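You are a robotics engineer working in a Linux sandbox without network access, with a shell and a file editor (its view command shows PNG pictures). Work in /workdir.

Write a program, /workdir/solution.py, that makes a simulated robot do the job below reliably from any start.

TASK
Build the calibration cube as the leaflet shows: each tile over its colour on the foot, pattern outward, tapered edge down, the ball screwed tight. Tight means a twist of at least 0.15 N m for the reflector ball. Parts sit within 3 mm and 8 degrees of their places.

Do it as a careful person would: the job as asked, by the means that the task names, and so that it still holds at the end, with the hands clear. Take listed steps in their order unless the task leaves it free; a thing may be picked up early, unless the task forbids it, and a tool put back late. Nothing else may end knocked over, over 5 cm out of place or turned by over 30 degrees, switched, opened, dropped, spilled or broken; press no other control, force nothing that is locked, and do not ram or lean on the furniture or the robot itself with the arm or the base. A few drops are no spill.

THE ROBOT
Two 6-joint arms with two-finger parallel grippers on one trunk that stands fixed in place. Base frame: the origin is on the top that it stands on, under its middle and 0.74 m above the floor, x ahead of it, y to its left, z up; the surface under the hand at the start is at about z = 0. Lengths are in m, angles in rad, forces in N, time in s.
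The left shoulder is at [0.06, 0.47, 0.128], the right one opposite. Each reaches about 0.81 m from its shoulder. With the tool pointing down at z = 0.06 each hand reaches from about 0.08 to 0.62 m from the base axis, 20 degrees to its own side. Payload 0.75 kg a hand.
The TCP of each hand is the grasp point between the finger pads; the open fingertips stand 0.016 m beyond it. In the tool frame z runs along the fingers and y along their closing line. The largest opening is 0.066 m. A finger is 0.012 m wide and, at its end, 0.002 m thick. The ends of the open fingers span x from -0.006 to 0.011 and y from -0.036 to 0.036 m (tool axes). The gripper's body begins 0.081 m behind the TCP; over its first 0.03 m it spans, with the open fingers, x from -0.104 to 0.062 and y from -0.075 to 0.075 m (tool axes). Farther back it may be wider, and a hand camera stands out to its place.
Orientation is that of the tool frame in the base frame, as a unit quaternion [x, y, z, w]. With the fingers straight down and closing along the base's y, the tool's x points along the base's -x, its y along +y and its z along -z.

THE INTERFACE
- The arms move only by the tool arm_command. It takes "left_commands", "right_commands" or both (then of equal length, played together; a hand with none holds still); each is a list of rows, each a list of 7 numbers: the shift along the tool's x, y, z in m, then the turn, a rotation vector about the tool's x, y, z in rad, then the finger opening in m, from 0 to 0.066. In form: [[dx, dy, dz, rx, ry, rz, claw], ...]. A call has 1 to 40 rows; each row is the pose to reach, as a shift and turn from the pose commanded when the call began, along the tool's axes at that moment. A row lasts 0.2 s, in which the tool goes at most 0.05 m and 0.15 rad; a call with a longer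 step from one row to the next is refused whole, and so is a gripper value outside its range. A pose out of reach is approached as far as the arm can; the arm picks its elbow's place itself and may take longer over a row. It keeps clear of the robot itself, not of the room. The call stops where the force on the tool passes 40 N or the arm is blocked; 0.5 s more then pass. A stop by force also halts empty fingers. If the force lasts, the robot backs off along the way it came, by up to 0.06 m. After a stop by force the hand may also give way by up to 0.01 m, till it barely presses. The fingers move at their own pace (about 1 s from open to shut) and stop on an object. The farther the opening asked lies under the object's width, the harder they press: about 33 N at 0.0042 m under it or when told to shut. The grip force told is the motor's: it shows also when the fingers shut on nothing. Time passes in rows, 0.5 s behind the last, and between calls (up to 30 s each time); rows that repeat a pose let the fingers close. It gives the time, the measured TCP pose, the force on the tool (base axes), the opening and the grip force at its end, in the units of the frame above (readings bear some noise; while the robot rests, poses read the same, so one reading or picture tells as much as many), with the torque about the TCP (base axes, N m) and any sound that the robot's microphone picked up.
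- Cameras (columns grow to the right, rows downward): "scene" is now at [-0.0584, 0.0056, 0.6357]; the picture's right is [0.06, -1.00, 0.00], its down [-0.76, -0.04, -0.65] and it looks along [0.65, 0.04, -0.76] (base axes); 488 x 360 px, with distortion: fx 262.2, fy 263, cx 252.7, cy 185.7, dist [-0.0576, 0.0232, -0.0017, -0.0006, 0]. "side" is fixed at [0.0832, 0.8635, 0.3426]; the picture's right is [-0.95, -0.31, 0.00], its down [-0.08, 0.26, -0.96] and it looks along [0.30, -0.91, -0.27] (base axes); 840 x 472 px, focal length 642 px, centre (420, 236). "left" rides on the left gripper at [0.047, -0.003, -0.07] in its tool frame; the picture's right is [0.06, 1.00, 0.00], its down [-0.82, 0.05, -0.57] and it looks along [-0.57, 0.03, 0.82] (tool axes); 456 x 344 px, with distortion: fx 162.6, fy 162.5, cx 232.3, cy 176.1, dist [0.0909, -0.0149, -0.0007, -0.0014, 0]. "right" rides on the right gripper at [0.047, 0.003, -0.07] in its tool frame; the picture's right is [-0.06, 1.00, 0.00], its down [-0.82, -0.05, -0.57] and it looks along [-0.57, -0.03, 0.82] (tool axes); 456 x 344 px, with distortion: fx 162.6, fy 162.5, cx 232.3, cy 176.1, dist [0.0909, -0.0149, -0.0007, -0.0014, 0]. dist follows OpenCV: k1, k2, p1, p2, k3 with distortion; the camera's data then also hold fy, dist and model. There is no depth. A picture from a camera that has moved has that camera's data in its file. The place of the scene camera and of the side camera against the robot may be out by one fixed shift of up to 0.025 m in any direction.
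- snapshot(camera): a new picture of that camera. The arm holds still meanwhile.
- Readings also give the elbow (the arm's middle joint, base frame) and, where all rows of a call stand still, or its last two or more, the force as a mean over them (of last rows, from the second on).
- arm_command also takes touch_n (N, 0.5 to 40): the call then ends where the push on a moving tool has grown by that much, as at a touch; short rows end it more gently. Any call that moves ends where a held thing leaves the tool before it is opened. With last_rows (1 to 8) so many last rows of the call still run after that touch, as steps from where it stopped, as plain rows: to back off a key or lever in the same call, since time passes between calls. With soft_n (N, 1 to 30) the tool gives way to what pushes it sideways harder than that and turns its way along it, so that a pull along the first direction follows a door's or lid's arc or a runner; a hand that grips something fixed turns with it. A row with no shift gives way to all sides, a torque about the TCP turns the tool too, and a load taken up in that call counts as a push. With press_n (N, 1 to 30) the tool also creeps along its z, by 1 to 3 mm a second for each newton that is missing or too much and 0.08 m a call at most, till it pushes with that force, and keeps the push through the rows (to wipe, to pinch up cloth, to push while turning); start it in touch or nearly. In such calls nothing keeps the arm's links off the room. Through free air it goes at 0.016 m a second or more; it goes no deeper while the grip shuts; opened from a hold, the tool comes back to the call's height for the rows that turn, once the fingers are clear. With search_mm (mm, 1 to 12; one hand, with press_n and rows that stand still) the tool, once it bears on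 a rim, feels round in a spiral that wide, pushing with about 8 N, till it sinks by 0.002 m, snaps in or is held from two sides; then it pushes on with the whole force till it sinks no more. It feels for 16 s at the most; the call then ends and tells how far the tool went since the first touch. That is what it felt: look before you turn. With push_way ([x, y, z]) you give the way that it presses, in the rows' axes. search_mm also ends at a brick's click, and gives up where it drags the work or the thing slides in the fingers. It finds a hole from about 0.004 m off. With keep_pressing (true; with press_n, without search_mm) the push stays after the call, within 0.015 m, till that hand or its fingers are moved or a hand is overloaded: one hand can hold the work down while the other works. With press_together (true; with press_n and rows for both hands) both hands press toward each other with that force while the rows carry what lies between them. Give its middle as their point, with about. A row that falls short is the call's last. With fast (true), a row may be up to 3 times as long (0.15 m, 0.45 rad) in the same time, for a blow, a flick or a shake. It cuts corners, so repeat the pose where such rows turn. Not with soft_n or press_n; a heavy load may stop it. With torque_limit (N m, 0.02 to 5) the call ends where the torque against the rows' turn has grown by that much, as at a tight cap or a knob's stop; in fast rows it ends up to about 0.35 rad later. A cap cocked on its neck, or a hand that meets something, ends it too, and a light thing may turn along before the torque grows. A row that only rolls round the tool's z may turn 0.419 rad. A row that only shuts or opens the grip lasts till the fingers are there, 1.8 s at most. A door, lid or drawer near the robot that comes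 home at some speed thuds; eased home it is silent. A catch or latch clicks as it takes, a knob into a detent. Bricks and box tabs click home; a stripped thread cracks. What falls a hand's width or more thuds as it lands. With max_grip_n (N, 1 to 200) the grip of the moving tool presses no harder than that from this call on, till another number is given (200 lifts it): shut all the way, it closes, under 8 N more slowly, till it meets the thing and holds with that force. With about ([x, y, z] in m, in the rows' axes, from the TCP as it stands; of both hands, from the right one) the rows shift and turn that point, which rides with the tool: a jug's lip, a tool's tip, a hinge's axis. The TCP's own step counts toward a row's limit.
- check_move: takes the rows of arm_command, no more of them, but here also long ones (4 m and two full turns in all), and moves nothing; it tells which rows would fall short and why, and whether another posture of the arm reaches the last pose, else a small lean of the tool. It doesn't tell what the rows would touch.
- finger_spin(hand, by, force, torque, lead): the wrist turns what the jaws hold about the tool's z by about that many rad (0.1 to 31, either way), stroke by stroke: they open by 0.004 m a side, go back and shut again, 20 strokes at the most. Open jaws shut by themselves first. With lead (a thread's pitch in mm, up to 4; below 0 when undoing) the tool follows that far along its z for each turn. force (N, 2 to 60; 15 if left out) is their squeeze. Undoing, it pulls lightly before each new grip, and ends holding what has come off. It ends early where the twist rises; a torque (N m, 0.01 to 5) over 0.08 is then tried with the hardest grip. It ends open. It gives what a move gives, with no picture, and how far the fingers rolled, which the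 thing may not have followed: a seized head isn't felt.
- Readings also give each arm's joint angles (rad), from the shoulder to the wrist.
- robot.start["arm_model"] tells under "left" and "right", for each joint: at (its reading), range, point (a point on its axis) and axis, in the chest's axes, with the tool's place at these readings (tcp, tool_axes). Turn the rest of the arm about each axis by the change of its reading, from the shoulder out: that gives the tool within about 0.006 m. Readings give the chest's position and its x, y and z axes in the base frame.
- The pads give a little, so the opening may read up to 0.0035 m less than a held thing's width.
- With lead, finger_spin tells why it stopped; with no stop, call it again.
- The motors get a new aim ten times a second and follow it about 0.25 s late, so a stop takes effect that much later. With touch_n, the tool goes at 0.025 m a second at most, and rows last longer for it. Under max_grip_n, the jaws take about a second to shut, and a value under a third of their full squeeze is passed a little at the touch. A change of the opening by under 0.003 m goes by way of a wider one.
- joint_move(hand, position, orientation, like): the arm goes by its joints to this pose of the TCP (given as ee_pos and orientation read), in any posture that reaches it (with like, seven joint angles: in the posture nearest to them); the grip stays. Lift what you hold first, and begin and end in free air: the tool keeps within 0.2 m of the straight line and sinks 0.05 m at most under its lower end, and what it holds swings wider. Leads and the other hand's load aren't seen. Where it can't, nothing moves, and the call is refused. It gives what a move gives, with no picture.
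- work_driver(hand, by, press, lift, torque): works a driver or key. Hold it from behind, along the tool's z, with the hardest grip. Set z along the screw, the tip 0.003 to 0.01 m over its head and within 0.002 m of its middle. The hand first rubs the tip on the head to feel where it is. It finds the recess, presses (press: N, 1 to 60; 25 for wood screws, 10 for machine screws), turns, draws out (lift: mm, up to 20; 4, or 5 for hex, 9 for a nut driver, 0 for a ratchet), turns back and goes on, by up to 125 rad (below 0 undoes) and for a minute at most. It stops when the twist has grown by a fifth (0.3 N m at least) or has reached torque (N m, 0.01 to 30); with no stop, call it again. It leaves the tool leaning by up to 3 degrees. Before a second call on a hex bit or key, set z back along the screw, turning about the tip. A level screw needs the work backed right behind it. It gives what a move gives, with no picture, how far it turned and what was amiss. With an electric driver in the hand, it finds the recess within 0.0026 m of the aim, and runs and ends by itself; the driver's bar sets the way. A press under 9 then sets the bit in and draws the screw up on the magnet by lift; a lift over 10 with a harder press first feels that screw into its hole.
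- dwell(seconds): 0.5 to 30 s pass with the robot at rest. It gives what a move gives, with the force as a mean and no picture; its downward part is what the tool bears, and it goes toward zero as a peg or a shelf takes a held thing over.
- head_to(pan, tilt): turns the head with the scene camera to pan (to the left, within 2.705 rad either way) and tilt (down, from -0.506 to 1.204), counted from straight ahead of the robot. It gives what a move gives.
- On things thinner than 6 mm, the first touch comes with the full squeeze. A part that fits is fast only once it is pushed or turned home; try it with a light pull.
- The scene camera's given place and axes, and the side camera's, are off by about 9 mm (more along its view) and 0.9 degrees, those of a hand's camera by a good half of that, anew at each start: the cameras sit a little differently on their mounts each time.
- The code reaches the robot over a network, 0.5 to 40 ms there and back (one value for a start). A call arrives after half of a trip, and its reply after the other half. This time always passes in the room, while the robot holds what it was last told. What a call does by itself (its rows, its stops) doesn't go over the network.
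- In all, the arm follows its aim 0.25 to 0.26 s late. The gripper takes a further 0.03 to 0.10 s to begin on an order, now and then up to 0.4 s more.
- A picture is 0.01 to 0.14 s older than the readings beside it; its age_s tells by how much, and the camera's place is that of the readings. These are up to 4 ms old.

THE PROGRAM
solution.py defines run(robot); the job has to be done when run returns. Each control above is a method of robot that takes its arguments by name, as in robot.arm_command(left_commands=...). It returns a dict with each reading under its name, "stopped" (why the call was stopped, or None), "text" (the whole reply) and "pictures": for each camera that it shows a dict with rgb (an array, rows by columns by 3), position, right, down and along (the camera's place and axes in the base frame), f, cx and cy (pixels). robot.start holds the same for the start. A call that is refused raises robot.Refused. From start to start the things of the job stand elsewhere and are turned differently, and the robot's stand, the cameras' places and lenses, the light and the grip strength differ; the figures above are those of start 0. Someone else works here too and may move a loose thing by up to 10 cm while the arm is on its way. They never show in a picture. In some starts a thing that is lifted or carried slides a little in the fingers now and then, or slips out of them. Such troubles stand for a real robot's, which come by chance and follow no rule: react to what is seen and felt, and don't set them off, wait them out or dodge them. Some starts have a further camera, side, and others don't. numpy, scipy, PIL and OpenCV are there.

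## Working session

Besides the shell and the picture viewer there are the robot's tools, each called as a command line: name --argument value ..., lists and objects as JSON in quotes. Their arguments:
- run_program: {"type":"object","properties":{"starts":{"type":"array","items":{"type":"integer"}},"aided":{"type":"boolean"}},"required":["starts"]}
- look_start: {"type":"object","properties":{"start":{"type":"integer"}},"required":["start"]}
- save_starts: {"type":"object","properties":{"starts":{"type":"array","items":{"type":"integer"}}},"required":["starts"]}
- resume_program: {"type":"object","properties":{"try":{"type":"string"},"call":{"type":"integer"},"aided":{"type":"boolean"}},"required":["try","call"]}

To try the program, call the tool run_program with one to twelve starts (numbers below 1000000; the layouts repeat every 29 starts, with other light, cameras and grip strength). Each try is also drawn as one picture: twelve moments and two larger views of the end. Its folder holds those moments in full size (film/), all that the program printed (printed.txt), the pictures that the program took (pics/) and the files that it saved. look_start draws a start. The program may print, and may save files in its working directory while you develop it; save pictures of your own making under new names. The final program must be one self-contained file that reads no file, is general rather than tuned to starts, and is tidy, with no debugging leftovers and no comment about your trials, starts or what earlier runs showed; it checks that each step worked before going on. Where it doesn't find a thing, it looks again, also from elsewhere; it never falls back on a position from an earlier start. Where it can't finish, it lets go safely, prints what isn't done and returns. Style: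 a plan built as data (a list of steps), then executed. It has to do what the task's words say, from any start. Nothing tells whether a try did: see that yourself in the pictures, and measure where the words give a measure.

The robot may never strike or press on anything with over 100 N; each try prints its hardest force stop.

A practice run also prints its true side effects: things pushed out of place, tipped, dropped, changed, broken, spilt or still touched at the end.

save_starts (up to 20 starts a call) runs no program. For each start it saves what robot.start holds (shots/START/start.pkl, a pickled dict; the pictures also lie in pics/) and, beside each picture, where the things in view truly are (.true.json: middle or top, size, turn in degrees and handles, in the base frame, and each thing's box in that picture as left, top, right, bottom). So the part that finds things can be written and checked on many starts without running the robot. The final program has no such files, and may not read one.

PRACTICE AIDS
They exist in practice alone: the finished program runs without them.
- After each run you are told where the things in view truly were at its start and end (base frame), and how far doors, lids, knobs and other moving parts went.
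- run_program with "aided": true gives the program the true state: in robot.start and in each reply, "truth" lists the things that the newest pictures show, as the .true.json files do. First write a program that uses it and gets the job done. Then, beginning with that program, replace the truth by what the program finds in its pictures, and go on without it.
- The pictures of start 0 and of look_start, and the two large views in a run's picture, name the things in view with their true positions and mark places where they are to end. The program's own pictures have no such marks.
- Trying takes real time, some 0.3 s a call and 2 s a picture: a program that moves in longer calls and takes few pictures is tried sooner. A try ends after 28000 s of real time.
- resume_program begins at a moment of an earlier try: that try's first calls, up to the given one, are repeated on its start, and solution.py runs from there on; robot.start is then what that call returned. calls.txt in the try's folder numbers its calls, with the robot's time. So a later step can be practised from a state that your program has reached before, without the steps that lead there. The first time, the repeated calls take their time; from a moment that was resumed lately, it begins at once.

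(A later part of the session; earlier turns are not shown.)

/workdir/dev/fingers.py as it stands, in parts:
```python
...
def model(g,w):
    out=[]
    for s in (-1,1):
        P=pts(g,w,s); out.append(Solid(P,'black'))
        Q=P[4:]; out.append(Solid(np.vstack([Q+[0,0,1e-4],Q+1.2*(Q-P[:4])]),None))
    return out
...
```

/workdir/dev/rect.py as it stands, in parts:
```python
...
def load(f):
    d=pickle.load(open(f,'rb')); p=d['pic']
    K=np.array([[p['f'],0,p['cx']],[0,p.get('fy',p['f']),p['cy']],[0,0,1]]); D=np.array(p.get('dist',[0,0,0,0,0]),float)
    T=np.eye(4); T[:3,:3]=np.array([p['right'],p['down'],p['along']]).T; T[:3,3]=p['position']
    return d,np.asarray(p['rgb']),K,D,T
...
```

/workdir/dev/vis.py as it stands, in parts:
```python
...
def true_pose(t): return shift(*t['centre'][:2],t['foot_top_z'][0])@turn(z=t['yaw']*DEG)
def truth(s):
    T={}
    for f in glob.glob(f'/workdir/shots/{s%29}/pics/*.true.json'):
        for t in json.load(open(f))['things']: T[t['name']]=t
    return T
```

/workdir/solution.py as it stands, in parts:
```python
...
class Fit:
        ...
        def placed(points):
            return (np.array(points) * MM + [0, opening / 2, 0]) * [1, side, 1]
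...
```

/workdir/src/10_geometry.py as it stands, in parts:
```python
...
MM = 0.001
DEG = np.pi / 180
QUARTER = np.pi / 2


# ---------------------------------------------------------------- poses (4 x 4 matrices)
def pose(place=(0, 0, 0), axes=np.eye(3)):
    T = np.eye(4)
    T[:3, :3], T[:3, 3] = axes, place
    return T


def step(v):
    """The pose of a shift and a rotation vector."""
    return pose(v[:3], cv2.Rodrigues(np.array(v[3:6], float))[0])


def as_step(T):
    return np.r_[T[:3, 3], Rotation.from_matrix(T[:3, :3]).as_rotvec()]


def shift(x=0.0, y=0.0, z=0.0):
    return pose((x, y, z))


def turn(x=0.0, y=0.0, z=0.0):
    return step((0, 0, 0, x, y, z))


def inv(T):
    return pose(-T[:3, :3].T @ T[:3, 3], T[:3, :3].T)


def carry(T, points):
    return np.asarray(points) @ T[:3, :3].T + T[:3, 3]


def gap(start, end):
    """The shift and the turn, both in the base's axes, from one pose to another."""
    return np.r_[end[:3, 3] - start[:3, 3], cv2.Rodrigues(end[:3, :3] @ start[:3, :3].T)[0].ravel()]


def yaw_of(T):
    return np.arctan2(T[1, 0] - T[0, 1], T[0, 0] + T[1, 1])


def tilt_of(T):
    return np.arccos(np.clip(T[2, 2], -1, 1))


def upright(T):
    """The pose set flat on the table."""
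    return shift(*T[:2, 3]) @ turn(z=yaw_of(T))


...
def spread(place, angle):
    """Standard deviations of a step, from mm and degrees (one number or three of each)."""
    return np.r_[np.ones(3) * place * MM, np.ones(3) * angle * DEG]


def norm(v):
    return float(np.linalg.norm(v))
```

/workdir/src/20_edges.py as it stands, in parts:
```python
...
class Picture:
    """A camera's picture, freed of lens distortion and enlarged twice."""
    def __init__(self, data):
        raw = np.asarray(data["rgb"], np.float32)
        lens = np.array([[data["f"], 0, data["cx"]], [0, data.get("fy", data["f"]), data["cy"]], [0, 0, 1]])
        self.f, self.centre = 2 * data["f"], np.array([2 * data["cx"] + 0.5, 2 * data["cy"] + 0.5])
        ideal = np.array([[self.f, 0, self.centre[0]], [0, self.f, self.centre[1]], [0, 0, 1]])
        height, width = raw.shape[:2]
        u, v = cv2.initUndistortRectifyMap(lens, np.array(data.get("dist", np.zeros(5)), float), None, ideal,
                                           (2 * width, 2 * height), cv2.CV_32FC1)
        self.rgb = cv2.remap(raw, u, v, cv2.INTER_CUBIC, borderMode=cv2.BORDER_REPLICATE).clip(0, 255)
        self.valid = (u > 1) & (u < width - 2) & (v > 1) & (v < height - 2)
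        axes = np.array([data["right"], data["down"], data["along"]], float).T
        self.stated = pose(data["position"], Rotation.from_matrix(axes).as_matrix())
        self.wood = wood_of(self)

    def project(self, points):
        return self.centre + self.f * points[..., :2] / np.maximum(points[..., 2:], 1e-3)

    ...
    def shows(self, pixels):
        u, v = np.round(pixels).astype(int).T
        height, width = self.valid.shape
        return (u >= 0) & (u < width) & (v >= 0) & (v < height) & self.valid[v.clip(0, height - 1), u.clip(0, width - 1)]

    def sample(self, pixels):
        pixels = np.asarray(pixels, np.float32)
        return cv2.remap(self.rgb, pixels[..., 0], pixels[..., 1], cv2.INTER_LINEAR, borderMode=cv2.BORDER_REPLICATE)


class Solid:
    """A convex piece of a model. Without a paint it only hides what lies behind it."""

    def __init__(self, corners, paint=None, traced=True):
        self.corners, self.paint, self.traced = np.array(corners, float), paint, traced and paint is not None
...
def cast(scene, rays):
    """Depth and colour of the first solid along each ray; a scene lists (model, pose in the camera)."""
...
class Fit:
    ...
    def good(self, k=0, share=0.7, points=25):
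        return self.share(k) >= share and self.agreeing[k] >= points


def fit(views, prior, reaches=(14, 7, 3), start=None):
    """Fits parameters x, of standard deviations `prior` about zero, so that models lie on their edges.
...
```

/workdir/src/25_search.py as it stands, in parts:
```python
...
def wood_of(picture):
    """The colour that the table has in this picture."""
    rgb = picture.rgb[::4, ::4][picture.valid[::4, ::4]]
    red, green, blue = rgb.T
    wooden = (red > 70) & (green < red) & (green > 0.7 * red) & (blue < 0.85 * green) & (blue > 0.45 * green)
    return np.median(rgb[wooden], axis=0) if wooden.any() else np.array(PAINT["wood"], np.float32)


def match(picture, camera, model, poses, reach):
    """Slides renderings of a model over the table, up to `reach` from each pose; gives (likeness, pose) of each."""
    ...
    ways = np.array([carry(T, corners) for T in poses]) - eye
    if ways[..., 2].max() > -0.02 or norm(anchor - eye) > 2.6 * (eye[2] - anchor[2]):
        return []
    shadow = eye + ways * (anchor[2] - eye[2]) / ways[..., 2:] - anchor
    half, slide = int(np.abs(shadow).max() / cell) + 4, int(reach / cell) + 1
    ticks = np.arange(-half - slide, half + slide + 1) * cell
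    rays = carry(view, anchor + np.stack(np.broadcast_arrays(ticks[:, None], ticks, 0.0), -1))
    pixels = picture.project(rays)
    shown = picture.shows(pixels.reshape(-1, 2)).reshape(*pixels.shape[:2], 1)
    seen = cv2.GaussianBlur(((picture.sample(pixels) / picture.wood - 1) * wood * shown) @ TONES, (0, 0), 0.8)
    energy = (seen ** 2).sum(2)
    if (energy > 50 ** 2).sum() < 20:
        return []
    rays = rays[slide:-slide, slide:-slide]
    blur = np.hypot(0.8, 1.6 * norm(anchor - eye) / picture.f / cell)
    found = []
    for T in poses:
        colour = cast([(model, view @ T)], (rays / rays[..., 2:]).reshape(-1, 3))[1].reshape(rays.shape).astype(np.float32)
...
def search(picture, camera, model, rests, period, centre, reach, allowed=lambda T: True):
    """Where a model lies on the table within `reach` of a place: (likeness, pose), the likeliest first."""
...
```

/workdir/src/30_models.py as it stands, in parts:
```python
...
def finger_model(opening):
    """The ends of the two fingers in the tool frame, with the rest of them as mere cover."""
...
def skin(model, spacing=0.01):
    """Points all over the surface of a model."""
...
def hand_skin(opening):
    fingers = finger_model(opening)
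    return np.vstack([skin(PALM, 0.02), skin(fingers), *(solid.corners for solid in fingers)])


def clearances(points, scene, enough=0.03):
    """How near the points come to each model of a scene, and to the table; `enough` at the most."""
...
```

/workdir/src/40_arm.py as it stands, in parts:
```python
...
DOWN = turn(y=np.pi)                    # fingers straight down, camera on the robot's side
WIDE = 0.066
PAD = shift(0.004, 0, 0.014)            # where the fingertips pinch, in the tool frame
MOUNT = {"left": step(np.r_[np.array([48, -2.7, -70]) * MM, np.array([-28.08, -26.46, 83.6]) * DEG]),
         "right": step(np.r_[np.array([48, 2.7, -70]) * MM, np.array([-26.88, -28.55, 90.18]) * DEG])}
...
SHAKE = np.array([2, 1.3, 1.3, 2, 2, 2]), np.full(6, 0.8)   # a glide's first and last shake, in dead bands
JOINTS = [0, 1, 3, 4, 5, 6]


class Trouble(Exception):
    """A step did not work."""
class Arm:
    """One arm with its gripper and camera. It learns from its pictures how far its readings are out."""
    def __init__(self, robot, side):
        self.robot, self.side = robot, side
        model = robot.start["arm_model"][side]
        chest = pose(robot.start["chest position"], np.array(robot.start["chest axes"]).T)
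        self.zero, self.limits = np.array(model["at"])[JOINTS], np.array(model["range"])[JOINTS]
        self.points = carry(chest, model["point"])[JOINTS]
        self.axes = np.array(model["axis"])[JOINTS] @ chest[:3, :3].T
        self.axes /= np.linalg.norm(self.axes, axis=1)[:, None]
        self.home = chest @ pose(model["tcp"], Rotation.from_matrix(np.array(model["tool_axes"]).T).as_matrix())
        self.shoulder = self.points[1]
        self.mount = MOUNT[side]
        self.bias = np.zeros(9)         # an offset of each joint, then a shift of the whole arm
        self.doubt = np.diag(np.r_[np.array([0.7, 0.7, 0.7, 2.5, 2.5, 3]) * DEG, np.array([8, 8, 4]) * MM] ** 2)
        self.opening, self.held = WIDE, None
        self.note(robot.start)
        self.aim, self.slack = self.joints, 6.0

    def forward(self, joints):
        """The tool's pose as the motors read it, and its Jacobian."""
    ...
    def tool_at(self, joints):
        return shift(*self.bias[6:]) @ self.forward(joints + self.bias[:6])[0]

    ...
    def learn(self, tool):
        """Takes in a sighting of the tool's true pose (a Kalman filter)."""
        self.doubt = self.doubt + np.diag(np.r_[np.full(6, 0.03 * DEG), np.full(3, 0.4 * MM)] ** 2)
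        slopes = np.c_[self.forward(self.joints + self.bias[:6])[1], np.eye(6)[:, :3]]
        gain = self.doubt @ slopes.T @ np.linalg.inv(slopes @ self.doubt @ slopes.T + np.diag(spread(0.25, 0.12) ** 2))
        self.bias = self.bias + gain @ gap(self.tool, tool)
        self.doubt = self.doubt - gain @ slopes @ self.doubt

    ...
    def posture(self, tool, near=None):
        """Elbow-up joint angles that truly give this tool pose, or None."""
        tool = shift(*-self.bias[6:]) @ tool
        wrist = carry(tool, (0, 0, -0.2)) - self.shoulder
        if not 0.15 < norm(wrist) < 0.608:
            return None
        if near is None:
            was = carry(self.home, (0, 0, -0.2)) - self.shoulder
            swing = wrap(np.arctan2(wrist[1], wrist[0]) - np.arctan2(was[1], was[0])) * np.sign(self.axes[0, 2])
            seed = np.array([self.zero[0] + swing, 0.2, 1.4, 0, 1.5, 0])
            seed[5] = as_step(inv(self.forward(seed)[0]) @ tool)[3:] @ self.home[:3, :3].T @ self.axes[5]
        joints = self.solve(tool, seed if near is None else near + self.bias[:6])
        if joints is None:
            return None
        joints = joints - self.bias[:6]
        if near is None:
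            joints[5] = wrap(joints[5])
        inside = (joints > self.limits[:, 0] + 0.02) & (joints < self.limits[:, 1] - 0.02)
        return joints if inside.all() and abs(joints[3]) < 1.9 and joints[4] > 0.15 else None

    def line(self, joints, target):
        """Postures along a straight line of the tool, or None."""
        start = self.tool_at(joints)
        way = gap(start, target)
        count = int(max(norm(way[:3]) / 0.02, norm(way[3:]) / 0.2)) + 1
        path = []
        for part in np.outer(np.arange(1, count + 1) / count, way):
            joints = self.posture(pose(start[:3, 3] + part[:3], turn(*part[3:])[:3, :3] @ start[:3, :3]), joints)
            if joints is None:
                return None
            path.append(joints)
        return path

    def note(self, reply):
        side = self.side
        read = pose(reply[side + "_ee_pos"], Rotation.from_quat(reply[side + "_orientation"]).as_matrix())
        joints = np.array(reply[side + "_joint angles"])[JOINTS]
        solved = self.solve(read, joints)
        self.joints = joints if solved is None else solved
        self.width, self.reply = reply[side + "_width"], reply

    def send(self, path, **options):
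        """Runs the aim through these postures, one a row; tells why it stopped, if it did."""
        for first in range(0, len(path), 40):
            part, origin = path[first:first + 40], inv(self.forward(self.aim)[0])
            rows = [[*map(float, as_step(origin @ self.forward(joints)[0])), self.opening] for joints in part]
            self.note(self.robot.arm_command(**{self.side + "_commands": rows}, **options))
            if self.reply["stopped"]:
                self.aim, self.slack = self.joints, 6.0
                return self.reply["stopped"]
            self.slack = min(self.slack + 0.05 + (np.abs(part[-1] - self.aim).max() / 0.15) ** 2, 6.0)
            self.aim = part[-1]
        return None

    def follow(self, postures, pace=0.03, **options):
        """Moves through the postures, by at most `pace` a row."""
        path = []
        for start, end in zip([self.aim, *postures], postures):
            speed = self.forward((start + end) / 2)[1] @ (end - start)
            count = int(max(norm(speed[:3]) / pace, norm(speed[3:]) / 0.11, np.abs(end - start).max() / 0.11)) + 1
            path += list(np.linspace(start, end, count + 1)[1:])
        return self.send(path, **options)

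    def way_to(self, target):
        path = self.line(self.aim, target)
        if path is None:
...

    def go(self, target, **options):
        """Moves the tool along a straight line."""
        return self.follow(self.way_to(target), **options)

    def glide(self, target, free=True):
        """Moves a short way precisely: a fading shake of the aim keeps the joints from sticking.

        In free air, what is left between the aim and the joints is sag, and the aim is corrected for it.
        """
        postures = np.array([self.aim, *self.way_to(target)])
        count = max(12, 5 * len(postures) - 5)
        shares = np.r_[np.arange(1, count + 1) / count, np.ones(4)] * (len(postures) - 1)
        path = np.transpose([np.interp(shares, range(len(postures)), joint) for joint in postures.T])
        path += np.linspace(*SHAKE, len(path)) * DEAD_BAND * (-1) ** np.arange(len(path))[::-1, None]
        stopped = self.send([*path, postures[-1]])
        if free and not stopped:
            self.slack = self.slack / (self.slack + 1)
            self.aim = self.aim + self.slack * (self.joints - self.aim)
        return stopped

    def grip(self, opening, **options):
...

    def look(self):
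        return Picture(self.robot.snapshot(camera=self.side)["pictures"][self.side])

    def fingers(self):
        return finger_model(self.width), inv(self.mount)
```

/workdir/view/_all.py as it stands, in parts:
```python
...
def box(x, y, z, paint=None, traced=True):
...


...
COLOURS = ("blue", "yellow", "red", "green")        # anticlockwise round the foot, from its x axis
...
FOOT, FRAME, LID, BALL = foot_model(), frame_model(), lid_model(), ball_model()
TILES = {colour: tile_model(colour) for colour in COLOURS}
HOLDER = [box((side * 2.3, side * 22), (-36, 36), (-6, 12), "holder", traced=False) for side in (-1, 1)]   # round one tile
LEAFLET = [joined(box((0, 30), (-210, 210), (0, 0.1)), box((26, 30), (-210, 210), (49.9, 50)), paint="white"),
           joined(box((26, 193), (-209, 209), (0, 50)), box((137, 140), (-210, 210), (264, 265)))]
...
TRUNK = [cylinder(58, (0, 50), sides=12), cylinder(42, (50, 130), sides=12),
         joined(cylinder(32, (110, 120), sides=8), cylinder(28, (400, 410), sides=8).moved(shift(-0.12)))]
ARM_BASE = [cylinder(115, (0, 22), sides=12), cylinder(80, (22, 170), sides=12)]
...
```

```bash
cd /workdir && python3 - <<'EOF'
s=open('/workdir/src/10_geometry.py').read()
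s=s.replace('''def yaw_of(T)''','''def nudged(T, v):
    """The pose after a shift and a turn on the spot, both in the base's axes."""
    return pose(T[:3, 3] + v[:3], turn(*v[3:6])[:3, :3] @ T[:3, :3])


def yaw_of(T)''').replace("QUARTER = np.pi / 2\n","QUARTER = np.pi / 2\nSTILL = np.eye(4)\n")
open('/workdir/src/10_geometry.py','w').write(s)

s=open('/workdir/src/20_edges.py').read()
s=s.replace("        self.wood = wood_of(self)\n","        self.wood, self.open = wood_of(self), self.valid.astype(np.float32)\n")
s=s.replace('''    def sample(self, pixels):
        pixels = np.asarray(pixels, np.float32)
        return cv2.remap(self.rgb, pixels[..., 0], pixels[..., 1], cv2.INTER_LINEAR, borderMode=cv2.BORDER_REPLICATE)
''','''    def sample(self, pixels):
        return cv2.remap(self.rgb, pixels.astype(np.float32), None, cv2.INTER_LINEAR, borderMode=cv2.BORDER_REPLICATE)

    def cover(self, model, T):
        """Leaves out of all searching what this model, posed in the camera, hides."""
        for solid in model:
            pixels = self.project(carry(T, solid.corners)).clip(-5000, 5000)
            cv2.fillConvexPoly(self.open, cv2.convexHull(pixels.astype(np.int32)), 0)
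''')
open('/workdir/src/20_edges.py','w').write(s)

s=open('/workdir/src/25_search.py').read()
s=s.replace("    shown = picture.shows(pixels.reshape(-1, 2)).reshape(*pixels.shape[:2], 1)\n","    shown = cv2.remap(picture.open, pixels.astype(np.float32), None, cv2.INTER_NEAREST)[..., None]\n")
open('/workdir/src/25_search.py','w').write(s)

s=open('/workdir/src/40_arm.py').read()
s=s.replace('''JOINTS = [0, 1, 3, 4, 5, 6]
''','''JOINTS = [0, 1, 3, 4, 5, 6]
FOLDED = np.array([-0.18, -0.28, 1.83, 0, 1.6, -0.18])      # the left arm's posture out of the way
WRIST = (0, 0, -0.2)
''')
s=s.replace("(0, 0, -0.2))","WRIST)").replace("WRIST = WRIST)","WRIST = (0, 0, -0.2)")
s=s.replace('''        self.opening, self.held = WIDE, None
''','''        self.opening, self.held, self.calibrated = WIDE, None, False
        self.parked = FOLDED * [np.sign(self.shoulder[1]), 1, 1, 1, 1, np.sign(self.shoulder[1])]
''')
s=s.replace("joints = self.posture(pose(start[:3, 3] + part[:3], turn(*part[3:])[:3, :3] @ start[:3, :3]), joints)","joints = self.posture(nudged(start, part), joints)")
s=s.replace('''    def note(self, reply):''','''    def strain(self, joints):
        """How near a posture is to the arm's limits: 0 if it is far from them."""
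        stretch = norm(carry(self.forward(joints)[0], WRIST) - self.shoulder)
        over = [(stretch - 0.55) / 0.022, (0.22 - stretch) / 0.03, (abs(joints[5]) - 2.3) / 0.25, (abs(joints[3]) - 1.2) / 0.3,
                (0.6 - joints[4]) / 0.2, (joints[4] - 1.9) / 0.12]
        return float((np.maximum(over, 0) ** 2).sum())

    def ways_out(self, joints):
        """Ever safer ways to leave a posture: at once, upward, and upward and then folded."""
        tool = self.tool_at(joints)
        inward = (self.shoulder - tool[:3, 3])[:2] / norm((self.shoulder - tool[:3, 3])[:2])
        raised = (self.posture(shift(*inward * pull, max(0.23 - tool[2, 3], 0.02)) @ tool, joints) for pull in (0, 0.03, 0.06, 0.1))
        up = [posture for posture in raised if posture is not None][:1]
        return [[], up, [*up, np.r_[joints[0], FOLDED[1:5], joints[5]]]]

    def shape(self, joints):
        """Points on the hand and on what it holds."""
        points = hand_skin(self.held.width if self.held else self.opening)
        if self.held:
            points = np.vstack([points, carry(self.held.hold, self.held.skin)])
        return carry(self.tool_at(joints), points)

    def note(self, reply):''')
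a=s.index('    def send(self'); b=s.index('    def follow(self')
s=s[:a]+'''    def command(self, rows, aim, **options):
        """One call of the arm that is to end at this aim; tells why it stopped, if it did."""
        rows = [[*map(float, row), self.opening] for row in rows]
        self.note(self.robot.arm_command(**{self.side + "_commands": rows}, **options))
        if self.reply["stopped"]:
            self.aim, self.slack = self.joints, 6.0
        else:
            self.aim, self.slack = aim, min(self.slack + 0.05 + (np.abs(aim - self.aim)[:5].max() / 0.15) ** 2, 6.0)
        if self.held and self.width < self.held.width - 0.008:
            raise Trouble(f"the {self.held.name} slipped out of the fingers")
        return self.reply["stopped"]

    def send(self, path, **options):
        """Runs the aim through these postures, one a row."""
        for first in range(0, len(path), 40):
            part, origin = path[first:first + 40], inv(self.forward(self.aim)[0])
            stopped = self.command([as_step(origin @ self.forward(joints)[0]) for joints in part], part[-1], **options)
            if stopped:
                raise Trouble(f"the {self.side} arm was {stopped}")

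    def roll(self, angle, pace=0.4, rest=0, **options):
        """Turns the tool about its own axis by less than half a turn, and then keeps still for some rows."""
        count = int(abs(angle) / pace) + 1
        rows = [(0, 0, 0, 0, 0, angle * min(k / count, 1)) for k in range(1, count + rest + 1)]
        return self.command(rows, self.aim + np.eye(6)[5] * angle * np.sign(self.axes[5] @ self.home[:3, 2]), **options)

'''+s[b:]
s=s.replace("        return self.send(path, **options)\n\n    def way_to","        self.send(path, **options)\n\n    def way_to").replace("        return self.follow(self.way_to(target), **options)","        self.follow(self.way_to(target), **options)")
s=s.replace('''        stopped = self.send([*path, postures[-1]])
        if free and not stopped:''','''        self.send([*path, postures[-1]])
        if free:''').replace('''(self.joints - self.aim)
        return stopped
''','''(self.joints - self.aim)
''')
a=s.index('    def look(self')
s=s[:a]+'''    def look(self):
        picture = Picture(self.robot.snapshot(camera=self.side)["pictures"][self.side])
        picture.cover(*self.fingers())
        if self.held:
            picture.cover(self.held.model, inv(self.mount) @ self.held.hold)
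        return picture

    def fingers(self):
        """The fingers as the hand's camera sees them."""
        return finger_model(round(self.width, 4)), inv(self.mount)

    def find_mount(self, pictures):
        """Finds where the camera sits on the hand from how it sees the open fingers."""
        fingers, mount = self.fingers()[0], MOUNT[self.side]
        result = fit(lambda x: [(picture, [(fingers, inv(mount @ step(x)))], 1) for picture in pictures],
                     spread((4, 4, 6), 0.5), (40, 25, 14, 7, 3))
        if sum(result.agreeing) > 0.6 * sum(result.expected):
            self.mount = mount @ step(result.x)
'''
open('/workdir/src/40_arm.py','w').write(s)
EOF
cat > src/50_parts.py <<'EOF'


# ---------------------------------------------------------------- the parts and how each is handled

LEANS = np.array([0, -10, -20, 10, -30, -40, 20, -50, 30, -60, 40, -70, 50, 60, 70]) * DEG    # below 0: toward the camera


@dataclass(eq=False)
class Part:
    name: str
    model: list
    seat: np.ndarray            # its place in the foot's axes
    period: float               # it is the same after this turn about its upright axis
    pinch: tuple                # where the fingertips hold it
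    sides: int                  # from how many sides it can be held
    width: float                # between the fingers
    opening: float              # of the fingers round it
    over: float                 # the height over its seat to which it is carried
    rims: tuple                 # the heights over its seat at which it has to enter something
    rests: list                 # how it can lie on the table, upright first
    guard: float = 0.0          # the height over its seat that the fingertips must keep
    stand: list = field(default_factory=list)       # what holds it while it is upright
    in_frame: bool = False      # the frame, not the foot, sets its place
    pose: np.ndarray = None     # where it lies
    hold: np.ndarray = None     # how it sits in the tool frame
    built: bool = False

    def __post_init__(self):
        self.skin = skin(self.model)

    def turns(self):
        """The turns that leave it as it is."""
        return [turn(z=yaw) for yaw in np.arange(0, 2 * np.pi - DEG, self.period)]

    def grasps(self):
        """Poses of the tool in the part's axes, each with the cost of its lean, the cheapest first."""
        for lean, side in product(LEANS, np.pi + np.arange(self.sides) * 2 * np.pi / self.sides):
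            pinch = shift(*self.pinch) @ shift(z=5 * MM * abs(np.sin(lean)))
            yield (lean / (20 * DEG if lean < 0 else 8 * DEG)) ** 2, turn(z=side) @ pinch @ turn(y=lean) @ DOWN @ inv(PAD)

    def with_stand(self, T):
        return self.model + self.stand if tilt_of(T) < 0.5 else self.model


def make_parts():
    frame = Part("frame", FRAME, shift(z=0.06), QUARTER, (-0.024, 0, 0.026), 4, 0.0583, WIDE, 0.1, (0.009,),
                 [STILL, shift(z=0.0293) @ turn(y=QUARTER), shift(z=0.056) @ turn(y=np.pi)])
    tiles = [Part(f"{colour} tile", TILES[colour], turn(z=k * QUARTER) @ shift(0.025, 0, 0.066), 2 * np.pi, (0, 0, 0.03), 2,
                  0.0423, 0.053, 0.085, (0.05,), [shift(z=0.006), *(shift(z=0.002) @ turn(y=a) for a in (QUARTER, -QUARTER))],
                  guard=0.054, stand=HOLDER, in_frame=True) for k, colour in enumerate(COLOURS)]
    lid = Part("lid", LID, shift(z=0.112), QUARTER, (0, 0, 0.012), 12, 0.0211, 0.036, 0.052, (0.0265, 0.004),
               [STILL, shift(z=0.019) @ turn(y=np.pi)], in_frame=True)
    ball = Part("ball", BALL, shift(z=0.138), 30 * DEG, (0, 0, 0.007), 12, 0.0202, 0.04, 0.028, (0.0,),
                [STILL, shift(z=0.0107) @ turn(y=85 * DEG)])
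    return {part.name: part for part in (frame, *tiles, lid, ball)}
EOF
cat > src/60_world.py <<'EOF'


# ---------------------------------------------------------------- what stands where

TABLE = np.array([0.2, 0.0]), 0.52      # the middle of the table's part that the arms reach, and its half width
LOW = [box((-900, 900), (-900, 900), (0, 50))]      # loose things may stand anywhere in this layer
HEAD_TILT = 1.05


class World:
    """Keeps track of the things on the table. Heights and directions are the table's."""

    def __init__(self, robot):
        self.robot = robot
        self.arms = [Arm(robot, "left"), Arm(robot, "right")]
        self.parts = make_parts()
        self.foot = None
        self.play = STILL               # how the frame is shifted and turned within the play of its seat
        self.eye = np.zeros(6)          # how far the scene camera's given pose is out
        self.fixtures = [(TRUNK, STILL), *((ARM_BASE, shift(*arm.shoulder[:2])) for arm in self.arms)]

    def seat(self, part, foot=None, play=None):
        foot, play = self.foot if foot is None else foot, self.play if play is None else play
        if part.in_frame or part.model is FRAME:
            frame = self.parts["frame"].seat
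            foot = foot @ frame @ play @ inv(frame)
        return foot @ part.seat

    def cube(self, foot=None, play=None):
        """The foot with what is built on it, as a scene."""
        foot = self.foot if foot is None else foot
        return [(FOOT, foot), *((part.model, self.seat(part, foot, play)) for part in self.parts.values() if part.built)]

    def around(self, but=None):
        """All else that stands on the table, as a scene."""
        return self.fixtures + [(part.with_stand(part.pose), part.pose) for part in self.parts.values()
                                if part.pose is not None and part is not but]

    # ------------------------------------------------------------ with the scene camera

    def overview(self, pan=0.0):
        self.robot.head_to(pan=pan, tilt=HEAD_TILT)
        return Picture(self.robot.snapshot(camera="scene")["pictures"]["scene"])

    def scene_camera(self, picture, eye=None):
        eye = self.eye if eye is None else eye
        return shift(*eye[:3]) @ picture.stated @ turn(*eye[3:])

    def find_foot(self, picture):
        camera = self.scene_camera(picture)
        for _, T in search(picture, camera, FOOT, [STILL], 2 * np.pi, *TABLE)[:3]:
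            result = fit(lambda x: [(picture, self.cube(inv(camera) @ nudged(T, x)), 1)], spread((10, 10, 15), (1, 1, 5)), (7, 4, 3))
            if result.good(points=20):
                self.foot = upright(T)
                return True
        return False

    def find_leaflet(self, picture):
        camera = self.scene_camera(picture)
        found = search(picture, camera, LEAFLET, [turn(z=yaw * DEG) for yaw in range(-30, 31, 15)], 2 * DEG, (0.42, 0), 0.2,
                       lambda T: T[0, 3] < 0.6)
        self.fixtures = [thing for thing in self.fixtures if thing[0] is not LEAFLET]
        if found and found[0][0] > 0.6:
            T = found[0][1]
            result = fit(lambda x: [(picture, [(LEAFLET, inv(camera) @ nudged(T, x))], 1)], spread((30, 30, 1), (0.3, 0.3, 8)))
            self.fixtures.append((LEAFLET, nudged(T, result.x) if result.good() else T))

    def align_scene_camera(self, picture, seen_at):
        """Corrects the scene camera, to which the foot seemed to stand elsewhere than the hands found it."""
        start = self.eye + np.r_[self.foot[:3, 3] - seen_at[:3, 3], 0, 0, 0]
        result = fit(lambda x: [(picture, self.cube(inv(self.scene_camera(picture, x)) @ self.foot), 1)], spread(15, 0.9), (7, 4, 3), start)
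        if result.good(points=20):
            self.eye = result.x

    def find(self, part, picture, camera, rests, area=TABLE, ruled_out=()):
        """Searches a picture for a loose part, wherever no other thing stands or blocks the view."""
        others = [(model, inv(camera) @ T) for model, T in self.cube() + self.around(part) if model is not HOLDER]
        middle = part.model[0].middle if part.stand else part.skin.mean(0)

        def allowed(T):
            place = carry(T, middle)
            seen = carry(inv(camera), [place])
            return (np.abs(place[:2] - TABLE[0]).max() < TABLE[1] and all(norm(place - spot) > 0.02 for spot in ruled_out)
                    and cast(others, seen / seen[0, 2])[0][0] > seen[0, 2] + 0.01 and clearances(seen, others)[:-1].min() > 0.012)

        found = [f for rest in rests for f in search(picture, camera, part.with_stand(rest), [rest],
                                                     part.period if tilt_of(rest) < 0.5 else 2 * np.pi, *area, allowed)]
        likeness, T = max(found, key=lambda f: f[0], default=(0, None))
        part.pose = T if likeness > 0.55 else None
        return part.pose is not None

    # ------------------------------------------------------------ with a hand's camera

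    def locate(self, arm, part, doubt, reaches=(14, 7, 3)):
        """Measures a loose part that lies about where it is thought to; tells whether it is there."""
        picture, view, T = arm.look(), inv(arm.camera), part.pose
        others = [arm.fingers(), *((model, view @ place) for model, place in self.cube() + self.around(part))]
        result = fit(lambda x: [(picture, [(part.with_stand(T), view @ nudged(T, x)), *others], 1)], doubt, reaches)
        T = nudged(T, result.x)
        if not result.good(points=15):
            return False
        if part.stand and len(reaches) > 3:
            def likeness(model, place):
                return max((f[0] for f in match(picture, arm.camera, model, [place], 0)), default=0)
            if any(likeness(model, T @ flip) > likeness(part.model, T) + 0.01 for model, flip in product(TILES.values(), (STILL, turn(z=np.pi)))):
                return False
        part.pose = T
        return True

    def sight(self, arm, placed=None, picture=None):
        """Measures the hand, and what it holds, against the foot.

        With a part that was just placed, gives how far that is from its seat (or None if it is not seen).
        """
        picture, held = picture or arm.look(), arm.held
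        frame = self.parts["frame"].built

        def views(x):
            at, play = inv(arm.tool @ step(x[:6]) @ arm.mount) @ foot, step(x[6:12])
            base, *built = self.cube(at, play)
            loose = [(held.model, inv(arm.mount) @ PAD @ step(x[12:]) @ inv(PAD) @ held.hold)] if held else []
            loose += [(placed.model, self.seat(placed, at, play) @ step(x[12:]))] if placed else []
            return [(picture, [base, *loose, *built, arm.fingers()], 1 + len(loose) + frame)]

        def guesses():
            if arm.calibrated:
                yield self.foot, spread(2, 0.7), 1, (20, 12, 7, 3)
                yield self.foot, spread(6, 2), 3, (40, 25, 14, 7, 3)
            for _, T in search(picture, arm.camera, FOOT, [STILL], 2 * np.pi, self.foot[:2, 3], 0.13)[:2]:
                yield T, spread(15, 4), 2, (40, 25, 14, 7, 3)

        for foot, doubt, slide, reaches in guesses():
            loose = slide * spread((3, 0.5, 4), (1.5, 3, 1)) if held else slide * spread((1, 1, 4), (1, 1, 2))
            result = fit(views, np.r_[doubt, spread((0.4, 0.4, 1), (0.5, 0.5, 2.5)), loose], reaches,
                         np.r_[np.zeros(6), as_step(self.play), np.zeros(6)])
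            part_seen = not (held or placed) or result.good(1, 0.6, 12)
            if result.good(0, 0.6) and (part_seen or slide > 1):
                break
        else:
            raise Trouble("the foot is not to be seen")
        seen = views(result.x)[0][1][0][1]
        moved = gap(self.foot, arm.camera @ seen)
        if arm.calibrated and (norm(moved[:2]) > 0.006 or abs(moved[5]) > 2.5 * DEG):
            self.foot = upright(arm.camera @ seen)
        arm.learn(self.foot @ inv(seen) @ inv(arm.mount))
        if arm.calibrated:
            self.foot = upright(arm.camera @ seen)
        self.play = step(result.x[6:12])
        if held and not part_seen:
            raise Trouble(f"the {held.name} is not seen in the fingers")
        if held:
            held.hold = PAD @ step(result.x[12:]) @ inv(PAD) @ held.hold
        return result.x[12:] if placed and part_seen else None
EOF
cat > src/70_job.py <<'EOF'


# ---------------------------------------------------------------- the job

APPROACH = 0.07                         # the hand comes to a part from this far back along its fingers
NUDGES = np.array([(0, 0), (0, 0), (0.7, 0), (-0.7, 0), (0, 0.7), (0, -0.7)]) * MM


class Job(World):
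    """The steps of the plan, and the moves that they are made of."""

    # ------------------------------------------------------------ getting about

    def travel(self, arm, goal):
        """Takes the shortest of a few ways to a posture that keeps clear of everything."""
        for other in self.arms:
            if other is not arm and goal is not arm.parked:
                self.park(other)
        scene = [*self.cube(), *self.around(), (LOW, STILL)]

        def room(joints):
            return clearances(arm.shape(joints), scene)

        def clear(way):
            return all((room(joints) > needed).all() for start, end in zip(way, way[1:])
                       for joints in np.linspace(start, end, int(np.abs(end - start).max() / 0.06) + 2)[1:])

        needed = np.minimum(room(arm.aim), room(goal)) - 0.005
        ways = [[arm.aim, *out, *back[::-1], goal] for out, back in product(arm.ways_out(arm.aim), arm.ways_out(goal))]
        ways.sort(key=lambda way: np.linalg.norm(np.diff(way, axis=0)[:, :5], axis=1).sum())
        way = next(filter(clear, ways), None)
        if way is None:
            raise Trouble(f"the {arm.side} arm has no free way")
        arm.follow(way[1:])

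    def park(self, arm):
        if norm(arm.aim - arm.parked) > 0.01:
            self.travel(arm, arm.parked)

    def cost(self, arm, tool, away, opening, near, but=None):
        """What speaks against coming straight to a tool pose. The hand may come close to the scene `near` only."""
        first = arm.posture(away)
        last = None if first is None else arm.posture(tool, first)
        if last is None:
            return np.inf
        points = np.vstack([carry(nudged(tool, share * gap(tool, away)), hand_skin(opening)) for share in (0, 0.3, 1)])
        others = self.around(but) + ([] if any(model is FOOT for model, _ in near) else self.cube())
        room = clearances(points, others, 0.02)[:-1]
        if room.min() < 0.003 or clearances(points, near, 0.002).min() < 0:
            return np.inf
        return max(arm.strain(first), arm.strain(last)) + ((0.02 - room.min()) / 0.007) ** 2

    def lowest(self, part, hold):
        """The height over its seat to which a part held like this is lowered."""
        tips = np.vstack([solid.corners for solid in finger_model(part.width)])
        return max(part.guard - carry(inv(hold), tips)[:, 2].min(), -0.003)

    def best_seat(self, arm, part, hold):
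        """The cost of the best of the turns in which a part fits its seat, and that turn."""
        options = []
        for spin in part.turns():
            tool = self.seat(part) @ spin @ inv(hold)
            options.append((self.cost(arm, shift(z=max(self.lowest(part, hold), 0)) @ tool, shift(z=part.over) @ tool,
                                      part.opening, self.cube(), part), spin))
        return min(options, key=lambda option: option[0])

    def choose(self, part, setting):
        """The best arm and grasp to pick a part up with, given the cost setting(arm, part, hold) of setting it down."""
        best = np.inf, None, None
        for (lean, grasp), arm in product(part.grasps(), self.arms):
            tool = part.pose @ grasp
            if lean >= best[0] or arm.posture(shift(z=0.06) @ tool) is None:
                continue
            cost = lean + self.cost(arm, tool, tool @ shift(z=-APPROACH), part.opening, [(part.with_stand(part.pose), part.pose)], part)
            if cost < best[0]:
                best = min(best, (cost + setting(arm, part, inv(grasp))[0], arm, grasp), key=lambda option: option[0])
        return best

    # ------------------------------------------------------------ finding things

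    def get_ready(self):
        for arm in self.arms:
            arm.follow([*arm.ways_out(arm.aim)[-1], arm.parked])
        for pan in (0, 0.4, -0.4):
            picture = self.overview(pan)
            if self.find_foot(picture):
                break
        else:
            raise Trouble("the foot is not found")
        self.find_leaflet(picture)
        for arm in sorted(self.arms, key=lambda arm: norm(arm.shoulder - self.foot[:3, 3])):
            if not arm.calibrated:
                self.calibrate(arm)
                self.park(arm)
        picture, foot = self.overview(pan), self.foot
        if self.find_foot(picture):
            self.foot, seen_at = foot, self.foot
            self.align_scene_camera(picture, seen_at)
        self.find_leaflet(picture)
        for part in self.parts.values():
            self.find(part, picture, self.scene_camera(picture), part.rests[:1])

    def calibrate(self, arm):
        """Looks at the foot from three sides to learn how far the arm's readings are out."""
        first = not any(other.calibrated for other in self.arms)
        arm.doubt[6:8, 6:8] += np.eye(2) * 0.03 ** 2 * first
        used, pictures = [], []
        for _ in range(3):
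            options = []
            for yaw, lean in product(range(0, 360, 30), (0, 15, 30)):
                tool = self.foot @ turn(z=yaw * DEG) @ turn(y=-lean * DEG) @ shift(z=0.21 + lean * MM) @ DOWN
                sameness = sum(np.exp(-norm(gap(tool, other)[3:]) / 0.5) for other in used)
                options.append((self.cost(arm, tool, tool, WIDE, []) + lean / 100 + 6 * sameness, tool))
            cost, tool = min(options, key=lambda option: option[0])
            if cost == np.inf:
                raise Trouble(f"the {arm.side} hand cannot be brought over the foot")
            self.travel(arm, arm.posture(tool))
            used.append(tool)
            pictures.append(arm.look())
            arm.find_mount(pictures)
            self.sight(arm, picture=pictures[-1])
        if first:
            self.foot = shift(*-arm.bias[6:8]) @ self.foot
            arm.bias[6:8] = 0
        arm.calibrated = True

    def seek(self, part, ruled_out):
        """Looks for a part with the scene camera, and then with the hands from all round."""
        for arm in self.arms:
            self.park(arm)
        for pan in (0, 0.6, -0.6):
            picture = self.overview(pan)
            if pan == 0:
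                self.find_foot(picture)
            if self.find(part, picture, self.scene_camera(picture), part.rests, ruled_out=ruled_out):
                return
        for arm, swing in product(self.arms, (0.5, 1.0, 1.5)):
            self.travel(arm, arm.parked + np.r_[np.sign(arm.shoulder[1]) * (swing + 0.18), 0, 0, 0, 0, -arm.parked[5]])
            ahead = carry(arm.camera, (0, 0, 0.4))[:2]
            if self.find(part, arm.look(), arm.camera, part.rests, (ahead, 0.25), ruled_out):
                return
        raise Trouble(f"the {part.name} is not found")

    # ------------------------------------------------------------ picking up

    def fetch(self, part):
        """Goes to a part, wherever it is by then, and picks it up; gives the arm that holds it."""
        ruled_out = []
        for _ in range(6):
            if part.pose is None:
                self.seek(part, ruled_out)
            cost, arm, grasp = self.choose(part, self.best_seat)
            if cost == np.inf:
                raise Trouble(f"no hand can take the {part.name} from where it lies")
            planned, arm.opening = part.pose, part.opening
            self.travel(arm, arm.posture(planned @ grasp @ shift(z=-APPROACH)))
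            if not self.locate(arm, part, spread((10, 10, 4), (1, 1, 6)), (40, 25, 14, 7, 3)):
                if not self.find(part, arm.look(), arm.camera, part.rests[:1], (planned[:2, 3], 0.04)) or not self.locate(
                        arm, part, spread((6, 6, 4), (1, 1, 6)), (25, 14, 7, 3)):
                    ruled_out.append(carry(planned, part.skin.mean(0)))
                    part.pose = None
                    continue
            moved = gap(planned, part.pose)
            if norm(moved[:3]) < 0.015 and norm(moved[3:]) < 15 * DEG:
                self.pick(arm, part, grasp)
                return arm
        raise Trouble(f"the {part.name} is not found")

    def pick(self, arm, part, grasp):
        for back, doubt in ((0.04, spread(2, 0.7)), (0.004, spread(1.5, 0.5))):
            arm.glide(part.pose @ grasp @ shift(z=-back))
            if not self.locate(arm, part, doubt):
                part.pose = None
                raise Trouble(f"the {part.name} is no longer before the fingers")
        self.settle(arm, part.pose @ grasp)
        off = as_step(inv(part.pose @ grasp) @ arm.tool)
        arm.grip(0, max_grip_n=200)
        lay, part.pose = part.pose, None
        if abs(arm.width - part.width) > 0.003:
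            raise Trouble(f"the fingers did not shut on the {part.name} as they should")
        if part.stand and tilt_of(lay) < 0.5:
            self.fixtures.append((part.stand, lay))
        arm.held, part.hold = part, inv(grasp @ step(off * [1, 0, 1, 0, 1, 0]))
        arm.glide(shift(z=0.025) @ arm.tool)
        arm.go(shift(z=0.035) @ arm.tool, pace=0.012)

    def settle(self, arm, tool):
        for _ in range(4):
            arm.glide(tool)
            if norm(gap(tool, arm.tool)[:3]) < 1.5 * MM:
                return

    # ------------------------------------------------------------ fitting

    def bring(self, arm, spin, height, nudge=(0, 0), free=True):
        """Brings the held part to a height over its seat; gives where it is then seen, from that seat."""
        part = arm.held
        arm.glide(shift(*nudge, height) @ self.seat(part) @ spin @ inv(part.hold), free)
        self.sight(arm)
        return gap(self.seat(part) @ spin, arm.tool @ part.hold)

    def thread(self, arm, spin, rim, floor):
        """Lines the held part up just over a rim and lowers it past that, down to about `floor`."""
        for nudge in NUDGES:
            for _ in range(4):
                miss = self.bring(arm, spin, rim + 0.005)
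                if norm(miss[:2]) < 0.8 * MM:
                    break
            height, limit = rim + 0.005, rim - 0.0018
            while True:
                height = self.bring(arm, spin, max(height - 0.01, floor()), nudge, free=False)[2]
                if height < floor() + 0.0045:
                    return
                if height > limit:
                    break
                limit, nudge = height - 0.0015, (0, 0)
        raise Trouble(f"the {arm.held.name} does not go in")

    def insert(self, arm, part):
        cost, spin = self.best_seat(arm, part, part.hold)
        if cost == np.inf:
            raise Trouble(f"the {part.name} cannot be brought to its seat as it is held")
        self.travel(arm, arm.posture(shift(z=part.over) @ self.seat(part) @ spin @ inv(part.hold)))
        self.sight(arm)
        for height in np.arange(part.over - 0.01, part.rims[0] + 0.012, -0.04):
            self.bring(arm, spin, height)
        for rim, lower in zip(part.rims, part.rims[1:]):
            self.thread(arm, spin, rim, lambda: lower + 0.005)
        self.thread(arm, spin, part.rims[-1], lambda: self.lowest(part, part.hold))

    def let_go(self, arm, opening):
        arm.held = None
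        arm.grip(opening)
        arm.go(arm.tool @ shift(z=-0.03), pace=0.005)
        arm.go(arm.tool @ shift(z=-0.02), pace=0.01)

    def check(self, arm, part):
        off = self.sight(arm, part)
        if off is None or norm(off[:3]) > 2.5 * MM or norm(off[3:]) > 6 * DEG:
            raise Trouble(f"the {part.name} is not seen in its seat")
        part.built = True

    def mount(self, name):
        part = self.parts[name]
        arm = next((arm for arm in self.arms if arm.held is part), None) or self.fetch(part)
        self.insert(arm, part)
        self.let_go(arm, part.opening)
        self.check(arm, part)

    def recover(self):
        """Brings the hands out of whatever they were at."""
        for arm in self.arms:
            if arm.held and arm.width < arm.held.width - 0.008:
                arm.held = None
            if norm(arm.aim - arm.parked) > 0.01 and arm.tool[2, 3] < 0.2:
                if not arm.held:
                    arm.grip(WIDE)
                arm.go(shift(z=0.05) @ arm.tool, pace=0.005)

    def stand_clear(self):
        for arm in self.arms:
            self.park(arm)
EOF
cat > src/80_plan.py <<'EOF'


# ---------------------------------------------------------------- the plan

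PLAN = [
    ("find the parts", Job.get_ready),
    ("put the frame on the foot", Job.mount, "frame"),
    ("slide the green tile in", Job.mount, "green tile"),
    ("slide the red tile in", Job.mount, "red tile"),
    ("slide the yellow tile in", Job.mount, "yellow tile"),
    ("slide the blue tile in", Job.mount, "blue tile"),
    ("put the lid on", Job.mount, "lid"),
    ("set the ball on the rod", Job.mount, "ball"),
    ("take the hands away", Job.stand_clear),
]
ATTEMPTS = 3


def run(robot):
    job = Job(robot)
    for done, (title, action, *arguments) in enumerate(PLAN):
        for _ in range(ATTEMPTS):
            try:
                action(job, *arguments)
                break
            except (Trouble, robot.Refused) as trouble:
                print(f"Could not {title}: {trouble}.")
                job.recover()
        else:
            print("Not done:", "; ".join(entry[0] for entry in PLAN[done:]))
            return
    print("The cube is built.")
EOF
cat > dev/t_plan.py <<'EOF'
from vis import *
class R: pass
def world(s):
    r=R(); r.start=pickle.load(open(f'shots/{s}/start.pkl','rb')); J=Job(r); TR=truth(s)
    J.foot=true_pose(TR['target foot'])@turn(z=np.pi/2)
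    J.fixtures.append((LEAFLET,true_pose(TR['calibration cube leaflet'])@turn(z=np.pi/2)@shift(-.0965)))
    for n,t in [('frame','cube frame'),('lid','cube lid'),('ball','reflector ball')]: J.parts[n].pose=true_pose(TR[t])
    for c in COLOURS: J.parts[c+' tile'].pose=true_pose(TR[c+' marker tile'])@turn(z=-np.pi/2)
    for a in J.arms:
        a.aim=a.joints=a.parked; a.calibrated=True
        def follow(way,a=a,**k): a.aim=a.joints=way[-1]; a.n=len(way)
        a.follow=follow
    return J
if __name__=='__main__':
  for s in map(int,sys.argv[1:]) if sys.argv[1:] else range(29):
    J=world(s); o=f'{s:2d} '; t=time.time()
    for n in ['frame','green tile','red tile','yellow tile','blue tile','lid','ball']:
        p=J.parts[n]; cost,arm,g=J.choose(p,J.best_seat)
        if arm is None: o+=f'{n[:3]} NONE | '; p.pose=None; p.built=True; continue
        lean=np.degrees(tilt_of(g@inv(DOWN)))*np.sign(-(g[2,0]) or 1)
        o+=f'{n[:3]} {arm.side[0]} {cost:4.1f} {lean:3.0f}'
        try:
            arm.opening=p.opening; J.travel(arm,arm.posture(p.pose@g@shift(z=-APPROACH))); o+=f' {arm.n}'
            arm.aim=arm.posture(shift(z=.06)@p.pose@g); 
            if p.stand: J.fixtures.append((p.stand,p.pose))
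            p.pose=None; p.hold=inv(g); arm.held=p; sp=J.best_seat(arm,p,p.hold)[1]
            J.travel(arm,arm.posture(shift(z=p.over)@J.seat(p)@sp@g)); o+=f'{arm.n}'
            arm.aim=arm.posture(shift(z=max(0,J.lowest(p,p.hold)))@J.seat(p)@sp@g@shift(z=-.05))
        except Trouble as e: o+=' '+str(e)
        p.pose=None; arm.held=None; p.built=True; o+=' | '
    print(o,f'{time.time()-t:.0f}s',flush=True)
EOF
python3 dev/t_plan.py
```

```text
 0 fra l  0.0   0 12 | gre r  5.5  20 12 | red r 12.3  40 11 | yel r  3.9  30 22 | blu r 11.2  40 12 | lid l  0.0   0 12 | bal l  0.0   0 12 |  3s
 1 fra l  1.0  20 12 | gre r  3.9   0 12 | red r  3.9   0 12 | yel r  1.9   0 12 | blu r  0.3   0 11 | lid l  1.3  20 12 | bal r  1.0  20 22 |  4s
 2 fra l  0.2  10 12 | gre r  3.2   0 12 | red r  3.9   0 12 | yel r  1.9  10 12 | blu r  0.5   0 11 | lid l  0.3  10 12 | bal l  0.3  10 12 |  5s
 3 fra l  1.6  20 12 | gre r  3.7   0 12 | red r  3.7   0 12 | yel r  0.3   0 12 | blu r  6.7 -20 11 | lid l  2.2  30 12 | bal l  2.2  30 22 |  3s
 4 fra r  1.3  20 22 | gre r  3.4   0 22 | red r  4.0   0 12 | yel r  1.2  10 22 | blu r  0.8   0 11 | lid l  2.4  30 12 | bal l  2.4  30 22 |  3s
 5 fra l  2.4  30 13 | gre r  3.7   0 12 | red r  4.0   0 11 | yel r  0.6  10 22 | blu r  6.6 -20 11 | lid r  0.0   0 22 | bal r  0.9  10 22 |  2s
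 6 fra l  0.0   0 12 | gre r  5.5  20 12 | red r 12.6  40 11 | yel r  6.9  30 23 | blu r 18.3  40 22 | lid r  2.3  30 23 | bal l  0.0   0 12 |  3s
 7 fra l  0.5  10 12 | gre r  3.5   0 12 | red r  3.7   0 12 | yel r  0.9  10 22 | blu r  2.0   0 11 | lid r  0.5   0 22 | bal l  1.0  20 12 |  3s
 8 fra r  0.3  10 12 | gre r  4.0  10 12 | red r  4.4  10 12 | yel r  4.7 -10 22 | blu r  4.0 -10 22 | lid l  1.1  20 12 | bal l  1.0  20 22 |  3s
 9 fra l  0.2  10 12 | gre r  3.9   0 12 | red r  3.9   0 12 | yel r  0.7  10 22 | blu r  0.5   0 11 | lid l  0.3  10 12 | bal l  3.9  30 22 |  3s
10 fra r  1.0  20 22 | gre r  3.7   0 12 | red r  3.7   0 12 | yel r  1.2   0 12 | blu r  0.3   0 11 | lid l  2.2  30 12 | bal l  2.2  30 22 |  3s
11 fra l  0.0   0 12 | gre r  4.0  10 12 | red r  6.4  20 11 | yel r  2.4  20 23 | blu r  7.5 -10 11 | lid l  0.2   0 12 | bal l  0.2   0 22 |  2s
12 fra l  0.2  10 12 | gre r  4.4  20 12 | red r  7.3  30 11 | yel r  3.4  30 23 | blu r  9.2  30 12 | lid r  1.2  20 22 | bal l  0.3  10 12 |  3s
13 fra l  0.5  10 12 | gre r  3.3   0 12 | red r  3.9   0 12 | yel r  0.9  10 22 | blu r  1.9   0 11 | lid r  0.8   0 22 | bal l  1.0  20 12 |  3s
14 fra l  0.0   0 12 | gre r  4.0  10 12 | red r  4.7  10 12 | yel r  1.3  20 22 | blu r 11.6  50 22 | lid l  0.0   0 24 | bal l  0.0   0 22 |  3s
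15 fra l  0.2  10 12 | gre r  3.5   0 12 | red r  3.9   0 12 | yel r  0.6  10 22 | blu r  1.9 -10 22 | lid l  0.3  10 12 | bal l  9.0  40 22 |  3s
16 fra l  0.0   0 12 | gre r  4.7  20 12 | red r 11.2  40 12 | yel r  4.7  30 23 | blu r 17.8  40 23 | lid l  0.0   0 12 | bal l  0.0   0 22 |  2s
17 fra r  0.3  10 22 | gre r  3.5   0 12 | red r  3.5   0 12 | yel r  0.7  10 12 | blu r  0.8   0 11 | lid l  2.4  30 12 | bal l  2.4  30 22 |  3s
18 fra r  1.0  20 22 | gre r  3.9   0 22 | red r  3.4   0 12 | yel r  0.9   0 12 | blu r  0.3   0 11 | lid r  0.0   0 22 | bal l  2.3  30 12 |  2s
19 fra l  0.0   0 12 | gre r  4.1  10 12 | red r  6.0  20 12 | yel r  2.1  20 23 | blu r  6.0  20 12 | lid l  0.2   0 12 | bal l  0.2   0 22 |  3s
20 fra l  0.2  10 12 | gre r  4.5  20 12 | red r  7.0  30 12 | yel r  6.1  20 22 | blu r 10.1  30 22 | lid l  0.3  10 12 | bal l  0.3  10 22 |  3s
21 fra l  0.2  10 12 | gre r  3.7   0 12 | red r  3.7   0 12 | yel r  0.7   0 12 | blu r  0.3   0 11 | lid l  0.2  10 12 | bal l  1.6 -10 22 |  3s
22 fra l  0.0   0 12 | gre r  4.4  10 12 | red r  6.3  20 11 | yel r  2.1  20 12 | blu r  6.0  30 11 | lid l  0.2   0 12 | bal l  0.3  10 22 |  2s
23 fra l  2.4  30 12 | gre r  3.5   0 12 | red r  3.5   0 12 | yel r  2.1   0 22 | blu r  0.8   0 22 | lid r  0.0   0 22 | bal r  0.0   0 22 |  2s
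24 fra r  1.0  20 23 | gre r  3.9  10 22 | red r  3.8   0 12 | yel r  0.9  10 22 | blu r  1.2  10 11 | lid l  1.0  20 12 | bal l  1.8  20 22 |  4s
25 fra l  0.0   0 12 | gre r  3.6  10 12 | red r  5.5  20 12 | yel r  1.3  20 22 | blu r  4.2  20 11 | lid l  0.0   0 11 | bal l  2.3 -10 22 |  3s
26 fra l  0.2  10 12 | gre r  4.5  20 12 | red r  7.8  20 12 | yel r  6.6  30 23 | blu r 12.4 -20 11 | lid l  0.5  10 12 | bal r  2.4  20 12 |  2s
27 fra l  0.2  10 12 | gre r  4.5  20 12 | red r  6.9  30 12 | yel r  4.1  30 23 | blu r 10.6  30 12 | lid l  0.3  10 12 | bal l  0.3  10 22 |  5s
28 fra l  0.0   0 12 | gre r  5.2  20 12 | red r 12.3  40 11 | yel r  5.0  30 23 | blu r 15.3  40 22 | lid l  0.0   0 12 | bal l  1.1  20 22 |  3s
```

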